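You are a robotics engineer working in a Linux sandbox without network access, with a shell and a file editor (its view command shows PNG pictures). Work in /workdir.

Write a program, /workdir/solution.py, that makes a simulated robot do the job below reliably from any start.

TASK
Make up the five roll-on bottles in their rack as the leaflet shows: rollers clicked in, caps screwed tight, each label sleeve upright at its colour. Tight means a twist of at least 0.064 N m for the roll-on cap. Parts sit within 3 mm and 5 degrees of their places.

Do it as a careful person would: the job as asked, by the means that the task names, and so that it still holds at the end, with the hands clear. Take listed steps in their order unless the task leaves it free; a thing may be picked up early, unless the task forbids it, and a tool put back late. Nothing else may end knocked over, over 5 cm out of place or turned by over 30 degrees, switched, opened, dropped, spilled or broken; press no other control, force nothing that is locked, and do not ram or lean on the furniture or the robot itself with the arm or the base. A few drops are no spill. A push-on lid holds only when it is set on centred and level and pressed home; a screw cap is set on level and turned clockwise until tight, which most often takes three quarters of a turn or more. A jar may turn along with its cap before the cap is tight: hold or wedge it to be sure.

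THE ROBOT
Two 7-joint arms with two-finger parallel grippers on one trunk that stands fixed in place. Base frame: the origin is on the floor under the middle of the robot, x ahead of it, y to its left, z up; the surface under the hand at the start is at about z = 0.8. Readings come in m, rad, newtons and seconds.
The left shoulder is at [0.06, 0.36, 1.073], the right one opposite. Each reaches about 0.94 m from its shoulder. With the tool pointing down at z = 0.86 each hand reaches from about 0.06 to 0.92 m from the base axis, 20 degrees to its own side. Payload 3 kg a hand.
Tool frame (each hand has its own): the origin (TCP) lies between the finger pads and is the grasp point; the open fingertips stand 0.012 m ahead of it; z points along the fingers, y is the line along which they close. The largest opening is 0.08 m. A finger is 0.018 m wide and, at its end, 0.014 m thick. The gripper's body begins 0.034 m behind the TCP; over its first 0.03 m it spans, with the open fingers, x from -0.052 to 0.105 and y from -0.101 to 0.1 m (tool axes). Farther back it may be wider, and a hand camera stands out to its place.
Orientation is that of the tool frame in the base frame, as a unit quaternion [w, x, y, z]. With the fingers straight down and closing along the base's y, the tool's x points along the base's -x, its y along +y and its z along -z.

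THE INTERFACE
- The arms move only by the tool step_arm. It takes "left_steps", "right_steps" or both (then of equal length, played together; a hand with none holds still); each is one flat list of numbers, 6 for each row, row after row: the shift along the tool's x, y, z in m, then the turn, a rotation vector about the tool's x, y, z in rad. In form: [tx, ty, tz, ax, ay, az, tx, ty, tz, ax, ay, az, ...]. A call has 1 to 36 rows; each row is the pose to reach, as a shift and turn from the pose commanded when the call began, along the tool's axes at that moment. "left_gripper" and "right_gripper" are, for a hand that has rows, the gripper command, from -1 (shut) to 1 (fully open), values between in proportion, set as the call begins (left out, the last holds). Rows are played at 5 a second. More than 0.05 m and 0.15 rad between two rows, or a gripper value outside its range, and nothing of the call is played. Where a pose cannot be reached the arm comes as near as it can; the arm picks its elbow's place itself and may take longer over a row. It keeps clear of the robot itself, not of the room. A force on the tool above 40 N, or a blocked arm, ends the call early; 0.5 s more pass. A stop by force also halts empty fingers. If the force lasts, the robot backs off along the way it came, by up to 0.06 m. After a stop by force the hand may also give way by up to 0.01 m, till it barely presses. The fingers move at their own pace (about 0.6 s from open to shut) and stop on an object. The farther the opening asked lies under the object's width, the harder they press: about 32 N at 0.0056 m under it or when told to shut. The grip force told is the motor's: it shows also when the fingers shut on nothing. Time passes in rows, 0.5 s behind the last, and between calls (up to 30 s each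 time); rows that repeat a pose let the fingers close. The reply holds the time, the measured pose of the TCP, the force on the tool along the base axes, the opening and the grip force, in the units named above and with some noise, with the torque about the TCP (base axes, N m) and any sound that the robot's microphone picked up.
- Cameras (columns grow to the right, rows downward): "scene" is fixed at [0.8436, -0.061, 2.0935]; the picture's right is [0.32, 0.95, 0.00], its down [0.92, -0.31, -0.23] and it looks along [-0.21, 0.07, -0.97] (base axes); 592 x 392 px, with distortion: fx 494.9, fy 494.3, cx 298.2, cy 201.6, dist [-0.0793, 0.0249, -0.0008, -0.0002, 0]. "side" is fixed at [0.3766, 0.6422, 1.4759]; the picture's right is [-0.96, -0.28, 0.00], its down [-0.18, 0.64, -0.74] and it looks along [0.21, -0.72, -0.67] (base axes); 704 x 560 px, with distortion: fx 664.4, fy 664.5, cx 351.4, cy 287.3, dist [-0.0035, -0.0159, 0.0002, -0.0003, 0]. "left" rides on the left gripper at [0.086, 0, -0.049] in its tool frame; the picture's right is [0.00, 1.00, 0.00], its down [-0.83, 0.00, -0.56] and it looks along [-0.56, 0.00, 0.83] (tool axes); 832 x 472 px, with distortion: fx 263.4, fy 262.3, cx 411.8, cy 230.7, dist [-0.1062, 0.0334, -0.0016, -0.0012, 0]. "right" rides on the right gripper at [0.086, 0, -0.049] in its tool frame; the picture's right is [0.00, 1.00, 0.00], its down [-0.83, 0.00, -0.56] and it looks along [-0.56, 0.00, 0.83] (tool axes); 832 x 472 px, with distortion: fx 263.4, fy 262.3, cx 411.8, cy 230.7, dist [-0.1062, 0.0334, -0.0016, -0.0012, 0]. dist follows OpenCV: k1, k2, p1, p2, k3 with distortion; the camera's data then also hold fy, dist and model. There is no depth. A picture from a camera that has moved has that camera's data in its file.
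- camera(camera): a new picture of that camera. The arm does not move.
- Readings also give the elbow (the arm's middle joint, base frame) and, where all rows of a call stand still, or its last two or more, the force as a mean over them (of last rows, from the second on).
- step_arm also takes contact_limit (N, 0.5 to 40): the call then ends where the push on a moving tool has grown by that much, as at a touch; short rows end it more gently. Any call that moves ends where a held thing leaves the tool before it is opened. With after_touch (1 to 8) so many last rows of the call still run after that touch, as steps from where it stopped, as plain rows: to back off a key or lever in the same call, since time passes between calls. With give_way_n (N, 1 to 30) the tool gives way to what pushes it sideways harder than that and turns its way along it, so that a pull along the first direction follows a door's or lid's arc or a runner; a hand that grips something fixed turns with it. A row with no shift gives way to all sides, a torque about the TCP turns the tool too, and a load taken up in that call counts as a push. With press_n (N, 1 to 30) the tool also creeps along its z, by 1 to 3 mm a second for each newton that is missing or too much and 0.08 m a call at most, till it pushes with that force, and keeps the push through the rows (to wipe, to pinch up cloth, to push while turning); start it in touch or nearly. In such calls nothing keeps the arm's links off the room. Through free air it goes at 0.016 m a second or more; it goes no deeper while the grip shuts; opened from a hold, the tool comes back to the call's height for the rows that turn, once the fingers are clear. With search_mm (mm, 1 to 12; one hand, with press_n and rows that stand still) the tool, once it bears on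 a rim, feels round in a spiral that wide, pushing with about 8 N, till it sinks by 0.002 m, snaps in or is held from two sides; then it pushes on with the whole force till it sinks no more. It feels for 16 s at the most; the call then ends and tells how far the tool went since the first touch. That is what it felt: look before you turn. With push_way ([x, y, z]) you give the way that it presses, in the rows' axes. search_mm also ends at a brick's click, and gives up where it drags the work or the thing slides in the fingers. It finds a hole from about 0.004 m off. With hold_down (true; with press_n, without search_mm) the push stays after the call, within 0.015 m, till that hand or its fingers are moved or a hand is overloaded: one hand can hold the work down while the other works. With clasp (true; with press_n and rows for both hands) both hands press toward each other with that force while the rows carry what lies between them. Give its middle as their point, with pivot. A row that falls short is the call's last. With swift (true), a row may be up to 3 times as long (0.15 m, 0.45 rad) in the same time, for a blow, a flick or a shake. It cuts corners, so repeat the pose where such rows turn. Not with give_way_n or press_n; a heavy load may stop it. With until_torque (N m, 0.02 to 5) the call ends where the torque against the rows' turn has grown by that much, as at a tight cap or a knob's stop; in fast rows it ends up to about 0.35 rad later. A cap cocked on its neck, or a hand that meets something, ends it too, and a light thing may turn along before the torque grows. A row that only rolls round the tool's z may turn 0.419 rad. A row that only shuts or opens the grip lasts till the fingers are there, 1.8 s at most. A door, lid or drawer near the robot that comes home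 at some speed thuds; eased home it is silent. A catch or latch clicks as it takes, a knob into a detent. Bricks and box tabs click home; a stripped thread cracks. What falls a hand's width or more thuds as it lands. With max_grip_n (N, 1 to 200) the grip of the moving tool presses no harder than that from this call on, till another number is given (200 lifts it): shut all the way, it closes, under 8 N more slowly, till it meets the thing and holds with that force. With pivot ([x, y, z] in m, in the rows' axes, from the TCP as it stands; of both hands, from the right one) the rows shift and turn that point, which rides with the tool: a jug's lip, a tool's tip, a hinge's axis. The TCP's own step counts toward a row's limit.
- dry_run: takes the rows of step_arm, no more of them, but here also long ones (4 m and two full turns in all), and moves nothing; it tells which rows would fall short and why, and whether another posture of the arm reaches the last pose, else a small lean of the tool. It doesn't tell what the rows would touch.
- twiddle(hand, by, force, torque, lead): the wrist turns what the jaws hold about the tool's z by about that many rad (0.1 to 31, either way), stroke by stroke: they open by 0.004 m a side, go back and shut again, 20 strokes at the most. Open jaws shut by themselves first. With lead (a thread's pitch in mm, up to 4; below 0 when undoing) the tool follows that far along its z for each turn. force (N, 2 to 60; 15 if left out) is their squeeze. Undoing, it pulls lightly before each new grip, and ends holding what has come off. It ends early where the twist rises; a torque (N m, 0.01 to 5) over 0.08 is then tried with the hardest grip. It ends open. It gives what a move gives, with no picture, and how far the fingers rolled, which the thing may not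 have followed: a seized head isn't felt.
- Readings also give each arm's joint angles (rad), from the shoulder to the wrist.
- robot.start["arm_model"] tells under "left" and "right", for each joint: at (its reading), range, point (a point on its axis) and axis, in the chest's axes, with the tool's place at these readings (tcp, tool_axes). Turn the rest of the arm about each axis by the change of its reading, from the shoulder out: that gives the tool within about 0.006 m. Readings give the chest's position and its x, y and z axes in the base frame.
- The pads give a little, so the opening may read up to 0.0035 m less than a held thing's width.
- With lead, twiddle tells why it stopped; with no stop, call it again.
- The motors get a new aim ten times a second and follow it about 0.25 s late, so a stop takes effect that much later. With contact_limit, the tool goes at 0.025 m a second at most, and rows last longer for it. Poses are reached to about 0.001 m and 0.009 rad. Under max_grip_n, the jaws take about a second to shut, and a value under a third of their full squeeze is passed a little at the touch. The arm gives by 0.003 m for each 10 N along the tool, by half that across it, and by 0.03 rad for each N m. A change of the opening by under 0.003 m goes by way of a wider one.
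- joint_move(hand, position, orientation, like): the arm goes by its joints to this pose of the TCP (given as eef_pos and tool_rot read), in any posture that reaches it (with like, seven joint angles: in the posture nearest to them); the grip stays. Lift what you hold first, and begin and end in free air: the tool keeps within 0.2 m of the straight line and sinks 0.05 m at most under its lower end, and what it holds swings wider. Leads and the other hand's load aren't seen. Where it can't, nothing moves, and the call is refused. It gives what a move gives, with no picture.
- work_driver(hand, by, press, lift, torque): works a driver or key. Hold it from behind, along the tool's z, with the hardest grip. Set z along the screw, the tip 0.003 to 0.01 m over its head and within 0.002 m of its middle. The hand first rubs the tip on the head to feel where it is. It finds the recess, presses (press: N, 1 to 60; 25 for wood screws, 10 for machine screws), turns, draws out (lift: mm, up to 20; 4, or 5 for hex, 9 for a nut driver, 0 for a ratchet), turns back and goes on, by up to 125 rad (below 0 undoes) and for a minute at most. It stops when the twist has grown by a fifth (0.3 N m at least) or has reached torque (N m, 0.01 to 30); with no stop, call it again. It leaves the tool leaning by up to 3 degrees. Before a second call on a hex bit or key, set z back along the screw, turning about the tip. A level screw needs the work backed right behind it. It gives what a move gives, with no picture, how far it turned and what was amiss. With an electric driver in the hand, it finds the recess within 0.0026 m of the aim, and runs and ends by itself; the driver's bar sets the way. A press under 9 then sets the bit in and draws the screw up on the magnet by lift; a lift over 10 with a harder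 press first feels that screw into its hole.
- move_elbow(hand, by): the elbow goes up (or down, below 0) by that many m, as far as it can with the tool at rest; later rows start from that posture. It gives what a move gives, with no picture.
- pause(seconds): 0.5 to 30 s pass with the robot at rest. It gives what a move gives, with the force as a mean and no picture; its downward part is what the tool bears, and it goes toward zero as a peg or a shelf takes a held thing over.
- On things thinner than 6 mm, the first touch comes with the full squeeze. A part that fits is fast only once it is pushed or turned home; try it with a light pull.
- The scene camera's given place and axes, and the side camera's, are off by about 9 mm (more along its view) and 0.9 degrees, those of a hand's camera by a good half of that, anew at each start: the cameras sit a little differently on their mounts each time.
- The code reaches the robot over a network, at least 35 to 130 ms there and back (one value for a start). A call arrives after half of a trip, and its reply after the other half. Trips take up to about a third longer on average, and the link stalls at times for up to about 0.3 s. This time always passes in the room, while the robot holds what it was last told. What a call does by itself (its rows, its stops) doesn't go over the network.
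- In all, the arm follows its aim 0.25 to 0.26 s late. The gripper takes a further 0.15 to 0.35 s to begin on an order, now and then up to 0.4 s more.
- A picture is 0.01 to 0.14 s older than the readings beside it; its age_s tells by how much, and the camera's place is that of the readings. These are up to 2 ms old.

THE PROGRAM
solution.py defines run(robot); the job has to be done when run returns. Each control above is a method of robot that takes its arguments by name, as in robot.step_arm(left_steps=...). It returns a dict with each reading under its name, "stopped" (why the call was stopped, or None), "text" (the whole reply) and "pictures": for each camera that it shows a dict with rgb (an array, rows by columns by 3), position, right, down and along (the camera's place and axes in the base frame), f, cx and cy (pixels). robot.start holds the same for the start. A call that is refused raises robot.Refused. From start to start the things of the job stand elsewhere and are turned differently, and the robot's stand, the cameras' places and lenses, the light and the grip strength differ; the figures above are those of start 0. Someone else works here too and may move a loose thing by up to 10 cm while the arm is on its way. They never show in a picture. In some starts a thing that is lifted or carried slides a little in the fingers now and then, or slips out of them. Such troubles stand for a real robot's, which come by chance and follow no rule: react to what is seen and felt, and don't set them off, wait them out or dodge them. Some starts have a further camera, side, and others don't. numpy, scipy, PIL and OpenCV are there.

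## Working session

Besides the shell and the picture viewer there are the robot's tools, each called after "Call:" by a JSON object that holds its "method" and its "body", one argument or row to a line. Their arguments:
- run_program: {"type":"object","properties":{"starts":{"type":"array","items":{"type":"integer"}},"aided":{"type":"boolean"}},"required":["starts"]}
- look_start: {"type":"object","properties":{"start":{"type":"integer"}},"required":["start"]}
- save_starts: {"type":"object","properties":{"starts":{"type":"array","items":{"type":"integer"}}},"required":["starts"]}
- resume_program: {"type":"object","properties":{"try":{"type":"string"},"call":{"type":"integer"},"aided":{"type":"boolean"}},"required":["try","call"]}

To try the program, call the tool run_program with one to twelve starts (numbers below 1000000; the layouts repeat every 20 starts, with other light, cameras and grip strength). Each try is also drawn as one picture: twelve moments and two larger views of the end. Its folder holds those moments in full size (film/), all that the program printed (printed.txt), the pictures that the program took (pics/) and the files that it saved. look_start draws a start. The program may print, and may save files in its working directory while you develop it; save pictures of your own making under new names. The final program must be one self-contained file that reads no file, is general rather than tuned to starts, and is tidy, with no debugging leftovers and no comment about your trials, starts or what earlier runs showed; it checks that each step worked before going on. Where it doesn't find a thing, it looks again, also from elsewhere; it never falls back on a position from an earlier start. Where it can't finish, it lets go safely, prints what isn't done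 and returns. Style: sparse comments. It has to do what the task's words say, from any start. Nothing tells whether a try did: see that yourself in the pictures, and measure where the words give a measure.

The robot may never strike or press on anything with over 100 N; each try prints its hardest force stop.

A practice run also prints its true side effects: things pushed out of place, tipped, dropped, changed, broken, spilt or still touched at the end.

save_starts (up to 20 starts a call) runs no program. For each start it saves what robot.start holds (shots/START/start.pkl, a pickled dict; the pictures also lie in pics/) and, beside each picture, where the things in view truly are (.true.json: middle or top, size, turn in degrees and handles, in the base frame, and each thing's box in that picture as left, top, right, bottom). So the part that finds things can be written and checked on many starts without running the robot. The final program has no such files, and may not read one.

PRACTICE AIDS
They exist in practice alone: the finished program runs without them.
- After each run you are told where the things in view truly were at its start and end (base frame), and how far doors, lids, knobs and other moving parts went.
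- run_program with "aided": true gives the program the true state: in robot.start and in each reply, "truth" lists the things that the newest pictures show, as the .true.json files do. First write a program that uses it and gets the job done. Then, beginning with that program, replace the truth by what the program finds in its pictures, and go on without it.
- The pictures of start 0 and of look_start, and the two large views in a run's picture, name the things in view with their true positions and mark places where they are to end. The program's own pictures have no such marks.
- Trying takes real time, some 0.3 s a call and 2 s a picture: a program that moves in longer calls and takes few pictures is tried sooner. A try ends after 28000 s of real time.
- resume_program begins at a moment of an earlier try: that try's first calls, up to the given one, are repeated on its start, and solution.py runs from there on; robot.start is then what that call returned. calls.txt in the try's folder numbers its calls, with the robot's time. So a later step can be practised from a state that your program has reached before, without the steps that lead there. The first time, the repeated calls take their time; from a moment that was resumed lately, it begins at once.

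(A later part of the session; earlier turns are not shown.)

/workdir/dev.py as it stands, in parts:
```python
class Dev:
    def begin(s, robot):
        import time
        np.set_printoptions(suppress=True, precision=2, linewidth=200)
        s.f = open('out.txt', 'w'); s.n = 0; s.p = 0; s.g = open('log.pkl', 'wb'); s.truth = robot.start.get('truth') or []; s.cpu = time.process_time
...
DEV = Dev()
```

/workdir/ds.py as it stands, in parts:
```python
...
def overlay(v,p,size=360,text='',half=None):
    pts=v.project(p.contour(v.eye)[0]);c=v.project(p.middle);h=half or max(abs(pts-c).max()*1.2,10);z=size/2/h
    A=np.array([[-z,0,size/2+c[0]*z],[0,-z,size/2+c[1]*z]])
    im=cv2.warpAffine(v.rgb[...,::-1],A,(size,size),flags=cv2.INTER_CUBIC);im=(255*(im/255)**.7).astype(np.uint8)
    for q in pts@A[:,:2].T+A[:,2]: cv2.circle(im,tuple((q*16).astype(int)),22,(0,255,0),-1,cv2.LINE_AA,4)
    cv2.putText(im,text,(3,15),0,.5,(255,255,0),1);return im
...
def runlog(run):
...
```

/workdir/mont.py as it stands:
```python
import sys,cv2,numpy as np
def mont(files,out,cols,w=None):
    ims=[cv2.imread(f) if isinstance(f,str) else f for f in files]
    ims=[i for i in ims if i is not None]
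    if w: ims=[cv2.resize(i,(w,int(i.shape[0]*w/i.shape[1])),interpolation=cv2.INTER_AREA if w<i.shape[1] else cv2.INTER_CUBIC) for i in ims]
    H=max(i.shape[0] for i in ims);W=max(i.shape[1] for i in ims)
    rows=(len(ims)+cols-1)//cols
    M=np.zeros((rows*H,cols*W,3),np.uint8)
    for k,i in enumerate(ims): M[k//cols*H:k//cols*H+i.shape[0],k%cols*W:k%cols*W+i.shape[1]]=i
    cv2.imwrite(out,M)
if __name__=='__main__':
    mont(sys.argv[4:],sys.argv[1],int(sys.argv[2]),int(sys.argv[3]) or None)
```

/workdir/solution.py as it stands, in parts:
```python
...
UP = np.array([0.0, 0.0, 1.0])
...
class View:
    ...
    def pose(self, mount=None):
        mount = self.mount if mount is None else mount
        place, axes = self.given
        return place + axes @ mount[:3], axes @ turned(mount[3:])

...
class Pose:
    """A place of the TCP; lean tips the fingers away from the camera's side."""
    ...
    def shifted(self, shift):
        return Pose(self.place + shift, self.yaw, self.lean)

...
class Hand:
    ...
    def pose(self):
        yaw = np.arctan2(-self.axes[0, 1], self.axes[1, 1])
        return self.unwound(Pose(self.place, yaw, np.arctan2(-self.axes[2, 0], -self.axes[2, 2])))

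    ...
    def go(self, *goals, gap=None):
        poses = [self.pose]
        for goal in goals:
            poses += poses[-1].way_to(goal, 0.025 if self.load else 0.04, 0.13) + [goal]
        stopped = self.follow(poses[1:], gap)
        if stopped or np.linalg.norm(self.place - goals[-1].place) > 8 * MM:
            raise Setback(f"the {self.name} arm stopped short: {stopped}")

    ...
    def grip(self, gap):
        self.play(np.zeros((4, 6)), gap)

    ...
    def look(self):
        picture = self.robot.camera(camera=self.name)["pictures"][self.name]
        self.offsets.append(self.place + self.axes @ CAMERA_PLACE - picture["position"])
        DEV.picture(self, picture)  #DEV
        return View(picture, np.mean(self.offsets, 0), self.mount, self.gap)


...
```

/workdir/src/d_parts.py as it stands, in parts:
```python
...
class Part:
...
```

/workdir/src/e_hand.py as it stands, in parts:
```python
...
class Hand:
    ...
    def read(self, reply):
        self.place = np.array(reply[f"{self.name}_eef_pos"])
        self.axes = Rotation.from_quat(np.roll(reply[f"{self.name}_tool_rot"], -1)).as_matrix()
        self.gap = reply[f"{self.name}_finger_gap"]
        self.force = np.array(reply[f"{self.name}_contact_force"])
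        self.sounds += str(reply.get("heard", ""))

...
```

```bash
cd /workdir; ls runs/016_start41 runs/016_start41/film; du -sh runs; df -h . | tail -1; grep -c . runs/016*/out.txt; grep -h -E "SETBACK|INSPECT|GONE|PULL" runs/016*/out.txt /dev/null -H | cut -c10-200
```

```text
runs/016_start41:
calls.txt
film
film.png
log.pkl
out.txt
pics
printed.txt
solution.py

runs/016_start41/film:
00_0s.png
01_44s.png
02_93s.png
03_148s.png
04_209s.png
05_291s.png
06_404s.png
07_556s.png
08_725s.png
09_895s.png
10_1048s.png
11_1203s.png
1.1G	runs
/dev/vda        252G  2.6G   79G   4% /
runs/016_start20/out.txt:911
runs/016_start24/out.txt:508
runs/016_start35/out.txt:1029
runs/016_start41/out.txt:898
runs/016_start46/out.txt:863
runs/016_start52/out.txt:1091
start20/out.txt:#105 p31 INSPECT [-0.17  0.   48.6 ] [-0.  0. -1.] [ 0.65  0.56 48.13] [-0.01 -0.   -1.  ] 0.84
start20/out.txt:#147 p39 INSPECT [ 0.03 -0.   48.  ] [-0.  0. -1.] [ 1.36  0.72 48.47] [-0.01 -0.   -1.  ] 0.96
start20/out.txt:#190 p47 INSPECT [-0.86  0.   48.5 ] [-0.  0. -1.] [ 0.79  0.36 48.38] [-0.02 -0.   -1.  ] 0.97
start20/out.txt:#479 p90 INSPECT [ 0.24 -0.   23.8 ] [-0.  0. -1.] [ 0.31 -0.16 22.72] [-0. -0. -1.] 0.89
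start24/out.txt:#37 p15 PULL [-14.  -6.   0.]
start24/out.txt:#125 p37 INSPECT [-0.58 -0.   48.  ] [-0.  0. -1.] [-0.64  0.18 47.71] [ 0. -0. -1.] 1.17
start24/out.txt:#164 p45 INSPECT [ 0.08  0.   47.5 ] [-0.  0. -1.] [ 0.59  0.3  47.21] [ 0.  0. -1.] 1.14
start24/out.txt:#327 p76 SETBACK no roller is within reach
start24/out.txt:#341 p82 SETBACK no roller is within reach
start24/out.txt:#355 p88 SETBACK no roller is within reach
start24/out.txt:#369 p94 SETBACK no roller is within reach
start24/out.txt:#383 p100 SETBACK no roller is within reach
start24/out.txt:#397 p106 SETBACK no roller is within reach
start35/out.txt:#86 p26 SETBACK the bottle is not where it was seen
start35/out.txt:#141 p43 INSPECT [ 0.09 -0.   47.8 ] [-0.  0. -1.] [ 0.52  0.36 51.26] [ 0.01 -0.   -1.  ] 0.93
start35/out.txt:#271 p70 SETBACK no roller is within reach
start35/out.txt:#330 p87 INSPECT [-0.22 -0.   23.7 ] [-0.  0. -1.] [-0.78  0.4  22.14] [ 0.11  0.   -0.99] 0.73
start35/out.txt:#586 p106 SETBACK the cap is not where it was seen
start35/out.txt:#620 p118 INSPECT [ 4.59  0.   24.38] [-0.2   0.   -0.98] [ 4.74 -0.28 20.72] [ 0.11  0.   -0.99] 0.58
start35/out.txt:#629 p121 INSPECT [ 4.74  0.   20.72] [ 0.11  0.   -0.99] [ 6.18 -0.13 22.46] [-0.28 -0.   -0.96] 0.6
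start35/out.txt:#735 p134 INSPECT [-0.55 -0.   23.7 ] [-0.  0. -1.] [ 0.28 -0.23 24.44] [-0.  0. -1.] 0.79
start41/out.txt:#103 p31 INSPECT [-0.56  0.   48.9 ] [-0.  0. -1.] [ 0.03 -0.07 48.91] [-0.01  0.   -1.  ] 1.04
start41/out.txt:#157 p44 INSPECT [ 0.26  0.   48.1 ] [-0.  0. -1.] [ 0.71 -0.02 49.23] [-0.01  0.   -1.  ] 1.1
start41/out.txt:#693 p112 SETBACK the blue sleeve is not where it was seen
start46/out.txt:#163 p41 INSPECT [ 0.66 -0.   47.4 ] [-0.  0. -1.] [ 0.92 -0.07 47.49] [-0.02 -0.   -1.  ] 1.06
start52/out.txt:#80 p26 INSPECT [-0.04 -0.   47.8 ] [-0.  0. -1.] [ 0.5  -0.25 47.87] [ 0.01 -0.   -1.  ] 0.91
start52/out.txt:#117 p34 SETBACK the bottle is not where it was seen
start52/out.txt:#176 p51 INSPECT [-0.16  0.   48.1 ] [-0.  0. -1.] [ 0.95  0.05 47.31] [-0.02  0.   -1.  ] 1.11
start52/out.txt:#196 p54 SETBACK something is in the way at the roller
start52/out.txt:#241 p67 SETBACK the roller is not where it was seen
start52/out.txt:#301 p84 INSPECT [-0.5  0.  20.3] [-0.  0. -1.] [-0.2   0.11 19.69] [ 0.04  0.   -1.  ] 0.85
```

View /workdir/runs/016_start41/film.png

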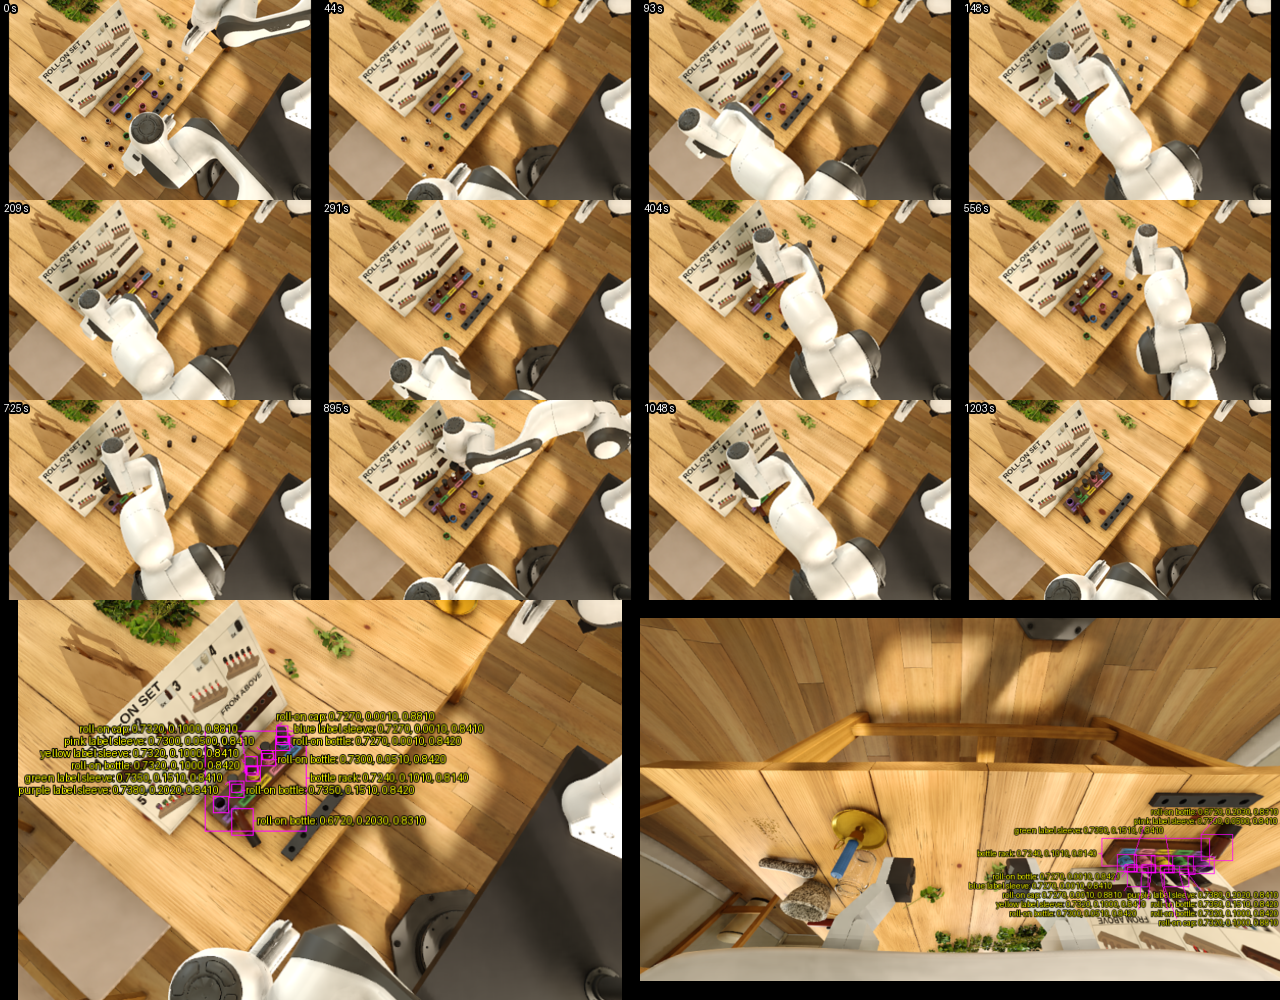

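```bash
cd /workdir; grep -n "INSTALL" runs/016_start41/out.txt | cut -c1-90; awk '/INSTALL.*cap/{c++} c==1' runs/016_start41/out.txt | cut -c1-220
```

```text
46:#37 p15 INSTALL left bottle 0 [713.42 390.83 800.1 ] [-0.  0. -1.]
74:#60 p20 INSTALL left bottle 1 [552.42 405.09 800.1 ] [-0.  0. -1.]
100:#81 p25 INSTALL left bottle 2 [623.18 345.84 800.1 ] [-0.  0. -1.]
142:#117 p33 INSTALL left bottle 3 [683.19 273.14 800.1 ] [-0.  0. -1.]
169:#139 p38 INSTALL left bottle 4 [565.1  326.43 800.1 ] [-0.  0. -1.]
206:#171 p46 INSTALL left roller 0 [561.16 449.88 800.1 ] [-0.  0. -1.]
236:#195 p51 INSTALL left roller 1 [680.87 -60.6  800.1 ] [-0.  0. -1.]
268:#221 p56 INSTALL left roller 2 [609.13 -66.19 800.1 ] [-0.  0. -1.]
300:#247 p61 INSTALL left roller 3 [ 609.83 -194.99  800.1 ] [-0.  0. -1.]
329:#270 p66 INSTALL left roller 4 [565.13 -91.03 800.1 ] [-0.  0. -1.]
356:#291 p71 INSTALL left cap 0 [ 684.94 -108.37  800.1 ] [-0.  0. -1.]
424:#348 p76 INSTALL left cap 1 [ 599.68 -134.03  800.1 ] [-0.  0. -1.]
503:#415 p81 INSTALL left cap 2 [547.08 -50.63 800.1 ] [-0.  0. -1.]
585:#485 p86 INSTALL right cap 4 [ 643.63 -306.2   800.1 ] [-0.  0. -1.]
673:#561 p91 INSTALL right cap 3 [ 721.9  -208.27  800.1 ] [-0.  0. -1.]
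747:#623 p96 INSTALL left sleeve 1 [590.15 270.15 800.1 ] [-0.  0. -1.]
776:#647 p101 INSTALL left sleeve 0 [615.76  46.14 800.1 ] [-0.  0. -1.]
802:#668 p106 INSTALL left sleeve 2 [624.01 -13.46 800.1 ] [-0.  0. -1.]
830:#691 p111 INSTALL left sleeve 4 [641.28 197.54 800.1 ] [-0.  0. -1.]
845:#707 p118 INSTALL right sleeve 4 [617.59 194.01 800.1 ] [-0.  0. -1.]
872:#729 p123 INSTALL right sleeve 3 [620.6  125.68 800.1 ] [-0.  0. -1.]
#291 p71 INSTALL left cap 0 [ 684.94 -108.37  800.1 ] [-0.  0. -1.]
   292 t441 l [ 685.8 -108.2  924.1] 0.10 0.00 F [ 0.  -0.8 -0.5] T -0.01 g30.9
#293 p72 sight cap [ 685.21 -108.2   800.1 ] [0.27 0.16 0.  ] 1.07
   294 t442 l [ 684.9 -109.7  850. ] 0.11 -0.00 F [-0.4  0.3 -0.8] T -0.01 g30.9
   295 t443 l [ 685.6 -108.5  853.5] 0.11 0.00 F [-0.1  0.3 -0.6] T 0.0 g30.9
   296 t446 l [ 684.5 -106.8  825.2] 0.10 0.00 F [-0.4 -0.3 -0.7] T 0.01 g30.9 conta=3.0
#297 p73 sight cap [ 685.19 -108.16  800.1 ] [-0.02  0.05  0.  ] 1.0
   298 t446 l [ 684.7 -108.6  824. ] 0.11 0.00 F [ 0.  -0.1  0. ] T 0.01 g30.9
   299 t447 l [ 684.8 -107.3  823.9] 0.11 0.00 F [-0.2  0.  -1.2] T -0.03 g30.9
   300 t448 l [ 685.4 -107.8  824.7] 0.11 -0.01 F [ 0.2  0.1 -0.3] T -0.01 g30.9
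   301 t450 l [ 685.4 -107.8  824.6] 0.11 -0.01 F [-1.4  0.3  0.4] T -0.03 g23.0
#301 p73 load [ 0.05 -0.   24.5 ] [-0.  0. -1.] 23.0
#302 p74 held cap [-0.53 -0.19 -0.  ] 0.84 23.0
   303 t455 l [735.6 199.  936.5] 0.00 -0.00 F [-1.   1.  -0.5] T -0.01 g23.0 ttle[ -2   1 -95] y-126 t0 sert[ -2   1 -56] y-98 t0
   304 t455 l [735.  200.6 933.2] -0.01 0.01 F [ 0.5 -0.9 -0.4] T 0.02 g23.0 conta=3.0 ttle[ -1  -1 -91] y-126 t0 sert[ -1  -1 -53] y-98 t0
#305 p75 rack [-0.06 -0.21  0.  ] 0.02
#305 p75 held cap [-0.47 -0.16  0.  ] 0.89 23.0
   306 t457 l [734.4 201.1 918.8] 0.00 -0.00 F [-0.3 -0.5 -0.1] T 0.01 g23.0 conta=3.0 ttle[  0  -1 -77] y-126 t0 sert[  0  -1 -39] y-98 t0
   307 t458 l [735.1 202.1 918.3] 0.00 -0.00 F [-0.5 -0.3  0.3] T -0.02 g23.0 ttle[ -1  -2 -76] y-126 t0 sert[ -1  -2 -38] y-98 t0
   308 t459 l [734.8 199.9 919.7] -0.00 -0.00 F [-0.6 -0.5 -0.4] T 0.01 g23.0 ttle[ -1   0 -78] y-126 t0 sert[ -1   0 -40] y-98 t0
   309 t460 l [734.8 200.  919.6] 0.00 -0.00 F [-0.5 -0.5 -0.5] T 0.02 g23.0 ttle[ -1   0 -78] y-126 t0 sert[ -1   0 -40] y-98 t0
   310 t461 l [735.4 200.6 918.5] -0.00 -0.00 F [-0.5  0.4 -0.6] T -0.03 g23.0 ttle[ -1  -1 -77] y-126 t0 sert[ -1  -1 -38] y-98 t0
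   311 t462 l [735.8 200.4 919.7] 0.00 -0.00 F [ 0.1  0.  -0.5] T 0.04 g23.0 ttle[ -2   0 -78] y-126 t0 sert[ -2   0 -40] y-98 t0
   312 t464 l [734.8 200.7 895.2] -0.00 -0.00 F [-1.  -0.4  0.3] T -0.03 g23.0 conta=3.0 stopped in row 10 (left hand): CONTACT ttle[  0   0 -53] y-126 t0 sert[ -1   0 -15] y-98 t0
#312 p75 short -0.4 True
   313 t466 l [734.8 200.7 895.2] -0.00 -0.00 F [ 0.2 -0.4  0.1] T 0.01 g30.9 ttle[  0   0 -53] y-126 t0 sert[  0   0 -15] y-98 t0
#313 p75 yaws 1.5 -1.7
   314 t469 l [734.3 198.9 895.8] 1.50 -0.00 F [-0.3 -0.3 -0.3] T 0.01 g30.9 ttle[  1   2 -54] y-126 t0 sert[  1   2 -16] y-98 t0
   315 t470 l [735.5 201.6 896. ] 1.50 0.00 F [ 0.9  0.1 -0.5] T 0.0 g30.9 ttle[ -1  -1 -54] y-126 t0 sert[ -1  -1 -16] y-98 t0
   316 t471 l [735.3 200.2 896.1] 1.50 0.01 F [ 1.4 -0.5  0.1] T 0.01 g30.9 ttle[  0   1 -54] y-126 t0 sert[  0   1 -16] y-98 t0
   317 t472 l [734.8 200.1 896. ] 1.50 -0.00 F [ 0.1 -0.4 -0.1] T -0.02 g30.9 ttle[  0   1 -54] y-126 t0 sert[  0   1 -16] y-98 t0
   318 t473 l [734.2 200.6 896. ] 1.50 -0.00 F [-0.1  0.  -0.1] T 0.0 g30.9 ttle[  1   0 -54] y-126 t0 sert[  1   0 -16] y-98 t0
   319 t474 l [735.4 201.5 896.2] 1.50 0.00 F [-0.9  0.1  0.3] T 0.01 g30.9 ttle[  0  -1 -54] y-126 t0 sert[  0  -1 -16] y-98 t0
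   320 t476 l [735.5 201.5 896.1] 1.50 0.01 F [-0.2  0.1 -0.5] T -0.01 g22.7 ttle[ -1  -2 -54] y-126 t0 sert[ -1  -2 -16] y-98 t0
   321 t481 l [735.5 200.1 894.3] -1.70 -0.00 F [-3.5 -0.7  7.5] T 0.0 g22.7 press=7 until=0.11 ttle[  0   1 -52] y-129 t0 sert[  0   1 -14] y-101 t0
   322 t482 l [735.6 201.1 894.3] -1.70 -0.00 F [-1.2 -1.2  0.6] T 0.02 g22.7 press=1 ttle[  0   1 -52] y-129 t1 sert[  0   1 -14] y-101 t1
#322 p75 stroke 3.2 [735.6 201.1 894.3] None
   323 t484 l [735.6 201.1 893.6] -1.70 -0.00 F [ 0.   0.6 -0.3] T 0.02 g31.1 ttle[ -1   1 -52] y-129 t0 sert[ -1   1 -14] y-101 t0
   324 t488 l [734.5 201.4 894.1] 0.86 -0.00 F [-0.6 -0.1 -0.1] T -0.06 g31.1 ttle[  0   1 -52] y-129 t0 sert[  0   1 -14] y-101 t0
   325 t490 l [735.5 198.9 894.2] 1.50 -0.00 F [-0.5 -0.1  0. ] T -0.01 g31.1 ttle[ -1   3 -52] y-129 t0 sert[ -1   3 -14] y-101 t0
   326 t491 l [735.1 200.9 895.7] 1.50 -0.00 F [ 0.1  0.  -0.3] T 0.02 g31.1 ttle[  0   1 -54] y-129 t0 sert[  0   1 -16] y-101 t0
   327 t493 l [735.1 200.9 895.8] 1.50 -0.00 F [0.2 0.4 0.4] T 0.01 g22.9 ttle[  0   1 -54] y-129 t0 sert[  0   1 -16] y-101 t0
   328 t498 l [735.8 200.7 894. ] -1.70 -0.00 F [-2.3  0.9  7.6] T 0.0 g22.8 press=7 until=0.11 ttle[  0   0 -52] y-130 t1 sert[  0   0 -14] y-102 t1
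   329 t500 l [735.7 200.7 894.1] -1.70 -0.00 F [-0.6  1.   0.3] T -0.01 g22.8 press=1 ttle[  0   0 -52] y-130 t1 sert[  0   0 -14] y-102 t1
#329 p75 stroke 6.39 [735.7 200.7 894.1] None
   330 t501 l [735.7 201.  893. ] -1.70 -0.00 F [ 0.1  0.2 -0.7] T 0.0 g30.5 ttle[  0   1 -51] y-130 t0 sert[  0   1 -13] y-102 t0
   331 t506 l [734.2 200.4 893.5] 0.86 -0.00 F [0.  0.5 0.6] T -0.03 g30.5 ttle[  2   2 -51] y-130 t0 sert[  2   2 -13] y-102 t0
   332 t508 l [735.3 200.5 893.8] 1.50 0.01 F [-0.3  0.   1.5] T 0.0 g30.5 ttle[  1   2 -52] y-130 t0 sert[  1   2 -14] y-102 t0
   333 t509 l [735.2 200.5 893.8] 1.50 0.01 F [-0.5  0.2  0.4] T 0.01 g23.2 ttle[  0   2 -52] y-130 t0 sert[  0   2 -14] y-102 t0
   334 t514 l [736.  200.4 892.2] -1.70 -0.00 F [-2.   0.7  7.1] T 0.0 g22.9 press=7 until=0.11 ttle[  0   1 -50] y-131 t1 sert[  0   0 -12] y-104 t1
   335 t516 l [735.8 200.4 892.3] -1.70 -0.00 F [-0.5  0.6 -0.3] T 0.01 g22.9 press=1 ttle[  0   1 -50] y-131 t1 sert[  0   0 -12] y-104 t1
#335 p75 stroke 9.59 [735.8 200.4 892.3] None
   336 t518 l [735.8 200.4 891.8] -1.70 -0.00 F [-0.5  0.1 -0.1] T -0.01 g30.8 ttle[  0   1 -50] y-131 t0 sert[  0   1 -12] y-104 t0
   337 t522 l [735.  200.5 892.2] 0.86 -0.00 F [ 0.3 -0.5 -0.1] T -0.03 g30.8 ttle[  1   1 -50] y-131 t0 sert[  1   1 -12] y-104 t0
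   338 t524 l [734.6 200.9 891.9] 1.50 0.00 F [-0.8 -0.3  0.5] T -0.01 g30.8 ttle[  1   0 -50] y-131 t0 sert[  1   0 -12] y-104 t0
   339 t525 l [735.  199.8 890.6] 1.50 0.00 F [ 0.6 -0.3  0. ] T 0.0 g30.8 ttle[  1   1 -49] y-131 t0 sert[  1   1 -11] y-104 t0
   340 t526 l [734.8 200.2 892. ] 1.50 0.00 F [0.7 0.  0.4] T 0.0 g30.8 ttle[  1   1 -50] y-131 t0 sert[  1   1 -12] y-104 t0
   341 t527 l [734.7 200.1 892. ] 1.50 0.00 F [ 0.5 -0.3 -0.4] T 0.05 g23.0 ttle[  0   1 -50] y-131 t1 sert[  0   1 -12] y-104 t1
   342 t533 l [735.8 200.7 887.9] -1.63 0.01 F [-1.  -0.7  2.6] T -0.01 g23.0 press=18 until=0.11 stopped in row 22 (left hand): the torque grew by the amount asked; the commanded pose is now the measured one ttle[  0   
#342 p75 stroke 12.72 [735.8 200.7 887.9] stopped in row 22 (left hand): the torque grew by the amount asked; the commanded pose is now the measured one
   343 t534 l [735.8 200.6 887.5] -1.63 0.01 F [-0.1 -0.3  1.4] T -0.02 g30.9 ttle[  1  -1 -45] y-134 t3 sert[ 3 -1 -6] y-106 t3
   344 t536 l [736.2 200.2 918.9] -1.63 0.00 F [ 1.  -0.9 -0.1] T 0.01 g30.9 ttle[  3  -1 -58] y-134 t7 sert[ -2  -1 -20] y-106 t7
   345 t538 l [736.1 200.3 918.9] -1.63 0.00 F [0.  0.3 0.8] T 0.01 g22.7 ttle[  4  -1 -58] y-134 t5 sert[  1  -1 -20] y-106 t5
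   346 t539 l [737.4 200.7 919. ] -1.63 0.00 F [-0.7  0.6 -0.2] T 0.02 g22.6 conta=3 stopped in row 3 (left hand): CONTACT ttle[  4  -2 -57] y-134 t4 sert[  1  -2 -19] y-106 t4
#346 p75 proud cap 10.9 snapsnapsnapsnapsnap
   347 t543 l [732.8 200.5 921.9] -0.00 0.01 F [ 0.   0.3 -0.2] T 0.01 g50.0 MOVED roll-on bottle[0.676, 0.204, 0.832] y-69 t114 MOVED blue label sleeve[0.617, 0.194, 0.813] y141 t0 MOVED roller insert[0.643, 0.213, 0.81
#348 p76 rack [0.4  0.31 0.  ] -0.24
#348 p76 seated cap 0 [ 0.    0.   -1.67] 0.14 0.12
```

```bash
cd /workdir && python - <<'EOF'
import glob,re
for f in sorted(glob.glob('runs/016*/out.txt')):
    L=open(f).read().splitlines(); print(f)
    for i,l in enumerate(L):
        if l.startswith('#') and ' stroke ' in l and 'None' not in l:
            def br(l):
                m=re.search(r'\[\s*\S+\s+\S+\s+(\S+?)\s*\] (\S+) \S+ F (\[.*?\]) T (\S+) g(\S+)',l); t=re.findall(r'(?:ttle| cap)\[.*?\] y\S+ (t\d+)',l)
                return f'z{m[1]} Fz{m[3][1:-1].split()[-1]} g{m[5]} {"".join(t)}'
            pr=next(x for x in L[i:] if 'proud' in x).split()[4]
            print('  ',l.split()[3],'|',br(L[i-2]),'|',br(L[i-1]),re.search(r'press=\d+',L[i-1])[0],'|',br(L[i+1]),'|',br(L[i+2]),'proud',pr)
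EOF
```

```text
runs/016_start20/out.txt
   12.71 | z890.4 Fz0.5 g22.6 t0 | z890. Fz-0.1 g22.6 t0 press=18 | z889. Fz-0.5 g30.7 t0 | z919.9 Fz-0.5 g30.7 t0 proud 0.5
   12.81 | z891.2 Fz-0.8 g22.9 t0t0 | z890.7 Fz2.8 g22.9 t1t0 press=18 | z890.2 Fz0.4 g30.5 t0t0 | z920.7 Fz-0.1 g30.5 t0t0 proud 0.8
   12.72 | z890.4 Fz0.7 g23.1 t0t0 | z889.6 Fz3.3 g23.1 t1t1 press=18 | z888.6 Fz-0.2 g31.1 t0t0 | z920.9 Fz0. g31.1 t0t0 proud 0.7
   12.74 | z890.3 Fz0. g22.9 t1 | z890.2 Fz2.4 g22.9 t1 press=18 | z889.1 Fz-0.1 g30.7 t0 | z920.7 Fz-0.2 g30.7 t0 proud 0.6
   12.79 | z890.9 Fz0.7 g22.7 t0 | z890. Fz1. g22.7 t1 press=18 | z889. Fz0.1 g31.0 t0 | z920.5 Fz0.1 g31.0 t0 proud 0.5
runs/016_start24/out.txt
runs/016_start35/out.txt
   12.85 | z890.1 Fz0.3 g23.1 t0t0 | z889.4 Fz0.6 g23.1 t1t1 press=18 | z888.5 Fz0.2 g31.0 t0t0 | z919.8 Fz-0.9 g31.0 t0t0 proud 0.6
   12.62 | z890.7 Fz-0.2 g22.4 t0 | z890.3 Fz1.8 g22.5 t1 press=18 | z889.4 Fz0.5 g30.5 t0 | z920.6 Fz0.4 g30.5 t0 proud 0.6
   12.71 | z890.3 Fz0.7 g23.1 t0t0 | z889.4 Fz2.6 g23.2 t1t1 press=18 | z888.6 Fz0. g31.3 t0t0 | z920.5 Fz-0.1 g31.3 t0t0 proud 0.8
   12.91 | z891.2 Fz-0.4 g23.1 t0 | z890.1 Fz2.1 g22.9 t1 press=18 | z889.1 Fz0.1 g31.3 t0 | z920.2 Fz-0.5 g31.3 t0 proud 0.9
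   12.72 | z889.9 Fz-0.3 g23.3 t0 | z889.2 Fz2.7 g23.3 t1 press=18 | z888.4 Fz0.2 g31.1 t0 | z920.4 Fz-0.9 g31.1 t0 proud 0.8
runs/016_start41/out.txt
   12.72 | z892. Fz-0.4 g23.0 t1 | z887.9 Fz2.6 g23.0 t1 press=18 | z887.5 Fz1.4 g30.9 t3 | z918.9 Fz-0.1 g30.9 t7 proud 10.9
   12.66 | z888.9 Fz-0.2 g23.1 t0 | z888.2 Fz1.3 g23.2 t1 press=18 | z887.6 Fz0.4 g30.9 t0 | z920.3 Fz-1.2 g30.9 t0 proud 0.7
   12.66 | z890.1 Fz0.4 g22.8 t1t1 | z889.2 Fz1.7 g22.9 t1t1 press=18 | z888.3 Fz-0.3 g31.2 t0t0 | z921.2 Fz0.4 g31.2 t0t0 proud 0.8
   12.7 | z890.2 Fz-0.1 g22.9 t0t0 | z889.6 Fz2.2 g22.9 t1t1 press=18 | z888.7 Fz0.3 g30.7 t0t0 | z919.1 Fz0.2 g30.7 t0t0 proud 0.7
   12.72 | z889.8 Fz0.4 g23.3 t1 | z888.7 Fz2.3 g23.0 t1 press=18 | z887.8 Fz0.4 g30.9 t0 | z920.2 Fz-0.4 g30.9 t0 proud 0.8
runs/016_start46/out.txt
   12.67 | z891.6 Fz0.2 g22.9 t0 | z890. Fz3.8 g22.9 t0 press=18 | z889.2 Fz-0.5 g31.2 t0 | z920.2 Fz-0.1 g31.2 t0 proud 0.5
   12.8 | z889.5 Fz-0.4 g22.7 t0t0 | z889.3 Fz0.7 g22.7 t0t0 press=18 | z888.3 Fz0.7 g30.6 t0t0 | z920. Fz0.1 g30.6 t0t0 proud 0.7
   12.68 | z890. Fz-0.2 g22.4 t0t0 | z889.8 Fz1.3 g22.4 t0t0 press=18 | z889.3 Fz-0.4 g30.5 t0t0 | z920.1 Fz0.3 g30.5 t0t0 proud 0.5
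   12.7 | z891. Fz-0.4 g23.1 t0 | z890.3 Fz3.9 g23.1 t1 press=18 | z889.3 Fz0. g30.8 t0 | z919.9 Fz-0.1 g30.8 t0 proud 0.6
   12.76 | z890.4 Fz1. g22.9 t1 | z889.7 Fz3.3 g22.9 t1 press=18 | z888.8 Fz0.1 g30.7 t0 | z921.6 Fz0.7 g30.7 t0 proud 0.5
runs/016_start52/out.txt
   12.77 | z890.3 Fz-0.1 g23.1 t0t0 | z890. Fz1.9 g23.1 t1t1 press=18 | z889.4 Fz-0.4 g31.1 t0t0 | z919.2 Fz-0.5 g31.1 t0t0 proud 0.7
   12.73 | z890. Fz0.7 g23.0 t1 | z889.5 Fz2.1 g23.1 t1 press=18 | z888.6 Fz0.1 g31.1 t0 | z921.1 Fz-0.3 g31.1 t0 proud 0.8
   12.76 | z890.3 Fz0.1 g22.8 t0t0 | z890. Fz2.6 g22.8 t1t1 press=18 | z889. Fz0.3 g31.0 t0t0 | z919.9 Fz0.4 g31.0 t0t0 proud 0.9
   13.0 | z889.9 Fz0.1 g23.1 t0 | z890.1 Fz1.2 g23.1 t0 press=18 | z888.9 Fz-0.2 g30.9 t0 | z920.9 Fz0.3 g30.9 t0 proud 0.6
   12.8 | z890.4 Fz-0.1 g22.8 t0 | z890.3 Fz1.4 g22.8 t1 press=18 | z889.4 Fz0.8 g30.6 t0 | z919.9 Fz0.2 g30.6 t0 proud 0.9
```

```bash
cd /workdir && cat > exp.py <<'EOF'
# usage: python exp.py file.py  -> solution.py = dev build + file (which redefines run)
import sys,glob
s=''.join(open(f).read() for f in sorted(glob.glob('src/*.py')))+open('dev.py').read()+'\n'+open(sys.argv[1]).read()
open('solution.py','w').write(s); compile(s,'s','exec')
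EOF
cat > tmp/e1.py <<'EOF'
def run(robot):
    DEV.begin(robot); h=Hand(robot,'left'); o=Hand(robot,'right')
    h.look()
    h.grip(.031); h.look()
    o.go(Pose(np.array([.62,-.05,1.0]),1.2),Pose(np.array([.66,.0,.94]),1.2)); o.look()
    h.grip(.031)
    for k in range(3):
        h.go(h.pose.shifted(UP*.003)); o.look()
    h.grip(.04); o.look()
    h.grip(.05); o.look()
EOF
python exp.py tmp/e1.py; sed -n '340,345p' runs/016_start41/calls.txt | cut -c1-200
```

```text
340 525.7 s step_arm
341 527.4 s step_arm
342 532.8 s step_arm
343 534.5 s step_arm
344 536.1 s step_arm
345 537.8 s step_arm
```

Call:
{"method": "resume_program", "body": {
  "try": "016_start41",
  "call": 342,
  "aided": true
}}

```text
start 41: the program ran to its end; ended at 546 s after 16 calls; force stops 0; side effects: none; picture: runs/017_start41/film.png
truly, at the start (base frame, m): bottle rack middle [0.722, 0.103, 0.814], turned -93.0 degrees; roll-on bottle middle [0.565, 0.326, 0.834], turned 81.0 degrees; purple label sleeve middle [0.616, 0.046, 0.813], turned 71.0 degrees; roll-on bottle middle [0.552, 0.405, 0.834], turned 63.0 degrees; green label sleeve middle [0.59, 0.27, 0.813], turned 176.0 degrees; roll-on bottle middle [0.623, 0.346, 0.834], turned -91.0 degrees; yellow label sleeve middle [0.624, -0.013, 0.813], turned -107.0 degrees; roll-on bottle middle [0.683, 0.273, 0.834], turned -56.0 degrees; pink label sleeve middle [0.62, 0.126, 0.813], turned -7.0 degrees; roll-on bottle middle [0.713, 0.391, 0.834], turned -126.0 degrees; blue label sleeve middle [0.641, 0.198, 0.813], turned 129.0 degrees; roller insert middle [0.56, 0.45, 0.812], turned -98.0 degrees; roll-on cap middle [0.547, -0.05, 0.816], turned 79.0 degrees; roller insert middle [0.565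, -0.091, 0.812], turned 70.0 degrees; roll-on cap middle [0.643, -0.306, 0.816], turned 115.0 degrees; roller insert middle [0.68, -0.06, 0.812], turned 76.0 degrees
truly, at the end (base frame, m): bottle rack middle [0.722, 0.101, 0.814], turned -93.0 degrees; roll-on bottle middle [0.724, 0.001, 0.842], turned 121.0 degrees; purple label sleeve middle [0.616, 0.046, 0.813], turned 71.0 degrees; roll-on bottle middle [0.733, 0.151, 0.842], turned 98.0 degrees; green label sleeve middle [0.59, 0.27, 0.813], turned 176.0 degrees; roll-on bottle middle [0.73, 0.101, 0.842], turned -50.0 degrees; yellow label sleeve middle [0.624, -0.013, 0.813], turned -107.0 degrees; roll-on bottle middle [0.727, 0.051, 0.842], turned -15.0 degrees; pink label sleeve middle [0.62, 0.126, 0.813], turned -7.0 degrees; roll-on bottle middle [0.735, 0.201, 0.842], turned -134.0 degrees; blue label sleeve middle [0.641, 0.198, 0.813], turned 129.0 degrees; roller insert middle [0.735, 0.201, 0.88], turned -107.0 degrees; roll-on cap middle [0.547, -0.05, 0.816], turned 79.0 degrees; roller insert middle [0.724, 0.001, 0.88], turned 100.0 degrees; roll-on cap middle [0.643, -0.306, 0.816], turned 115.0 degrees; roller insert middle [0.733, 0.151, 0.88], turned 22.0 degrees
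```

```bash
cd /workdir; cut -c1-200 runs/017_start41/out.txt; ls runs/017_start41/pics; python - <<'EOF'
exec(open('ds.py').read())
P,S=runlog('017_start41')
cap=Part('cap',np.array([.7355,.2005,.865]))
ims=[overlay(v,cap,300,str(i),half=(90 if v.hand=='left' else 50)) for i,v in enumerate(P)]
cv2.imwrite('tmp/a.png',np.vstack([np.hstack(ims[:4]),np.hstack(ims[4:8])]))
EOF
```

```text
   2 t535 l [736.  200.5 887.3] -1.63 0.01 F [-0.1 -0.2  0.7] T 0.03 g31.1 ttle[  1  -1 -45] y-134 t3 sert[ 3 -1 -6] y-106 t3
   4 t538 r [661.2   1.  937.3] 1.20 -0.00 F [ 0.4  0.7 -0.1] T 0.01 g79.9
   6 t540 l [736.5 200.2 887.3] -1.63 0.01 F [-0.7  0.5  0.7] T -0.01 g31.1 ttle[  0   0 -44] y-134 t4 sert[ 2  0 -6] y-106 t4
   7 t541 l [737.2 201.1 890.3] -1.63 0.01 F [-0.4  0.  -0.1] T -0.03 g31.1 ttle[  0  -1 -44] y-134 t4 sert[ 3 -1 -6] y-106 t4
   9 t542 l [737.7 200.2 893.1] -1.63 0.00 F [0.  0.  0.4] T 0.02 g31.1 ttle[ -3   1 -51] y-134 t0 sert[ -3   1 -13] y-107 t0
   11 t543 l [736.3 200.7 895.5] -1.63 0.00 F [ 0.9  0.1 -0.6] T -0.02 g31.1 ttle[ -1   0 -53] y-134 t0 sert[ -1   0 -15] y-107 t0
   13 t544 l [736.3 200.6 895.6] -1.63 0.00 F [ 0.   1.2 -1. ] T 0.03 g39.7 ttle[ -1   0 -54] y-134 t0 sert[ -1   0 -16] y-107 t0
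   15 t546 l [736.3 200.6 895.5] -1.63 0.00 F [-0.4  0.3  0.1] T -0.01 g49.8 ttle[ -1   0 -53] y-134 t0 sert[ -1   0 -15] y-107 t0
387_left.json
387_left.png
389_left.json
389_left.png
391_right.json
391_right.png
394_right.json
394_right.png
396_right.json
396_right.png
398_right.json
398_right.png
400_right.json
400_right.png
402_right.json
402_right.png
```

View /workdir/tmp/a.png

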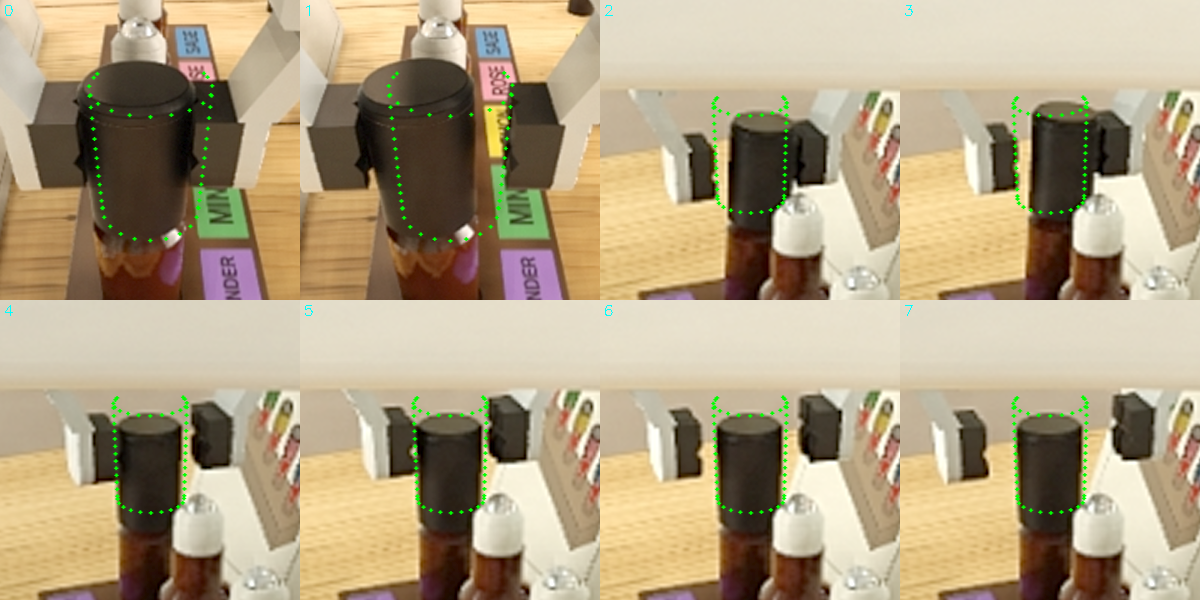

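```bash
cd /workdir; grep -E "found|RELAY|INSTALL|SETBACK" runs/016_start24/out.txt | grep -E "roller|RELAY" | cut -c1-120 | head -40; grep -E "found|SETBACK" runs/016_start35/out.txt | grep -E "roller|SETB" | cut -c1-120 | head -24
```

```text
#37 p15 found roller [603.53 241.41 800.2 ] [0. 0. 1.] 0.85 1.07
#37 p15 found roller [584.28   6.77 800.2 ] [0. 0. 1.] 0.85 1.06
#37 p15 found roller [631.45 -30.14 800.2 ] [0. 0. 1.] 0.85 1.05
#37 p15 found roller [788.94 306.38 800.2 ] [0. 0. 1.] 0.85 1.04
#37 p15 found roller [780.79 -78.36 800.2 ] [0. 0. 1.] 0.85 0.88
#37 p15 RELAY right yellow [709.42 -33.44 800.2 ] [ 632.83 -141.78  800.2 ]
#182 p47 RELAY left bottle [623.26 333.59 800.2 ] [652.83 138.22 800.2 ]
#219 p56 INSTALL left roller 0 [788.94 306.38 800.2 ] [-0.  0. -1.]
#248 p61 INSTALL left roller 1 [603.53 241.41 800.2 ] [-0.  0. -1.]
#273 p66 INSTALL left roller 2 [631.45 -30.14 800.2 ] [-0.  0. -1.]
#298 p71 INSTALL left roller 3 [584.28   6.77 800.2 ] [-0.  0. -1.]
#327 p76 SETBACK no roller is within reach
#341 p82 found roller [780.34 -78.77 800.2 ] [0. 0. 1.] 0.85 0.95
#341 p82 SETBACK no roller is within reach
#355 p88 found roller [779.51 -79.55 800.2 ] [0. 0. 1.] 0.85 0.89
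#355 p88 SETBACK no roller is within reach
#369 p94 found roller [780.38 -78.46 800.2 ] [0. 0. 1.] 0.85 0.97
#369 p94 SETBACK no roller is within reach
#383 p100 found roller [780.48 -78.8  800.2 ] [0. 0. 1.] 0.85 0.92
#383 p100 SETBACK no roller is within reach
#397 p106 found roller [779.75 -79.02 800.2 ] [0. 0. 1.] 0.85 0.95
#397 p106 SETBACK no roller is within reach
#37 p15 found roller [ 592.53 -109.14  800.1 ] [0. 0. 1.] 0.85 1.0
#37 p15 found roller [ 603.92 -193.39  800.1 ] [0. 0. 1.] 0.85 0.98
#37 p15 found roller [ 677.65 -279.79  800.1 ] [0. 0. 1.] 0.85 0.95
#37 p15 found roller [589.13  93.15 800.1 ] [0. 0. 1.] 0.85 0.93
#37 p15 found roller [510.92  65.95 800.1 ] [0. 0. 1.] 0.85 0.92
#86 p26 SETBACK the bottle is not where it was seen
#100 p32 found roller [589.34  92.97 800.1 ] [0. 0. 1.] 0.85 1.07
#100 p32 found roller [ 677.28 -279.77  800.1 ] [0. 0. 1.] 0.85 0.91
#100 p32 found roller [ 592.7  -109.01  800.1 ] [0. 0. 1.] 0.85 0.95
#100 p32 found roller [ 604.29 -193.72  800.1 ] [0. 0. 1.] 0.85 0.76
#100 p32 found roller [ 604.28 -193.72  800.1 ] [0. 0. 1.] 0.85 0.73
#100 p32 found roller [ 853.31 -596.82  800.1 ] [0. 0. 1.] 0.85 0.61
#100 p32 found roller [ 819.25 -565.89  800.1 ] [0. 0. 1.] 0.85 0.53
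#100 p32 found roller [565.25 -26.91 800.1 ] [0. 0. 1.] 0.85 0.47
#100 p32 found roller [ 604.28 -193.72  800.1 ] [0. 0. 1.] 0.7 0.73
#100 p32 found roller [ 853.31 -596.82  800.1 ] [0. 0. 1.] 0.7 0.61
#100 p32 found roller [ 819.25 -565.89  800.1 ] [0. 0. 1.] 0.7 0.53
#100 p32 found roller [565.25 -26.91 800.1 ] [0. 0. 1.] 0.7 0.47
#271 p70 SETBACK no roller is within reach
#285 p76 found roller [511.1  66.2 800.1] [0. 0. 1.] 0.85 1.03
#586 p106 SETBACK the cap is not where it was seen
```

```bash
cd /workdir && for s in 35 41 52; do echo $s; grep -B3 "SETBACK" runs/016_start$s/out.txt | cut -c1-210; done
```

```text
35
#84 p25 INSTALL left bottle 2 [632.67 148.62 800.1 ] [-0.  0. -1.]
   85 t160 l [632.  149.6 923.6] 0.00 -0.00 F [ 0.2 -0.4  0.3] T 0.02 g31.3 ttle[  0  -1 -90] y-177 t0
#86 p26 sight bottle [641.05 148.57 800.1 ] [ 8.39 -0.05  0.  ] 0.42
#86 p26 SETBACK the bottle is not where it was seen
--
   270 t445 l [718.3  41.1 922.5] -0.01 -0.01 F [ 0.6 -0.1 -0.5] T -0.01 g50.0 ttle[  1   0 -81] y174 t0 sert[  1   0 -42] y99 t0
#271 p70 rack [0.06 0.14 0.  ] 0.0
#271 p70 seated roller 2 [ 0.   0.  -0.6] 0.8 0.93
#271 p70 SETBACK no roller is within reach
--
   584 t1042 l [ 700.4 -145.9  851.8] 0.10 0.20 F [0.2 0.5 0. ] T -0.02 g30.6
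   585 t1044 l [ 700.3 -146.6  823.2] 0.11 0.20 F [ 0.2  0.7 -0.4] T 0.01 g30.6 conta=3.0
#586 p106 sight cap [ 707.77 -146.41  800.1 ] [ 7.97 -0.46  0.  ] 0.6
#586 p106 SETBACK the cap is not where it was seen
41
#691 p111 INSTALL left sleeve 4 [641.28 197.54 800.1 ] [-0.  0. -1.]
   692 t1121 l [642.2 198.2 923.2] 0.00 0.00 F [-0.7  0.5 -0.1] T -0.02 g35.7 sert[  -3   16 -107] y-94 t112
#693 p112 sight blue [635.75 195.21 800.1 ] [-5.53 -2.32  0.  ] 0.46
#693 p112 SETBACK the blue sleeve is not where it was seen
52
#115 p33 INSTALL left bottle 3 [592.79 313.33 800.1 ] [-0.  0. -1.]
   116 t221 l [591.9 312.1 920.3] -0.00 0.00 F [ 0.6 -0.5  0.6] T 0.0 g30.7 ttle[  0   1 -86] y-119 t0
#117 p34 sight bottle [592.96 313.54 800.1 ] [0.17 0.22 0.  ] 0.59
#117 p34 SETBACK the bottle is not where it was seen
--
   194 t353 l [569.1 -59.8 844.3] 0.94 -0.00 F [-0.1  0.7  0.1] T 0.0 g22.9 sert[ -1   1 -32] y19 t0
   195 t354 l [567.3 -58.9 844.1] 0.94 0.00 F [ 0.   0.8 -0.5] T -0.03 g22.9 sert[  1   0 -32] y19 t0
   196 t356 l [568.9 -58.5 825. ] 0.94 0.01 F [-0.1 -0.6 -0.2] T -0.01 g22.9 conta=3.0 stopped in row 6 (left hand): CONTACT sert[ -1   0 -13] y19 t0
#196 p54 SETBACK something is in the way at the roller
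--
   239 t430 l [568.  -58.6 844.6] -1.26 0.00 F [-0.1 -0.1  0.3] T -0.03 g22.8 sert[  0   0 -33] y19 t0
   240 t432 l [567.6 -57.8 821. ] -1.26 -0.00 F [ 0.8  0.1 -0.7] T 0.01 g22.8 conta=3.0 sert[ 0 -1 -9] y19 t0
#241 p67 sight roller [567.71 -57.75 800.1 ] [-0.64  1.37  0.  ] 0.54
#241 p67 SETBACK the roller is not where it was seen
```

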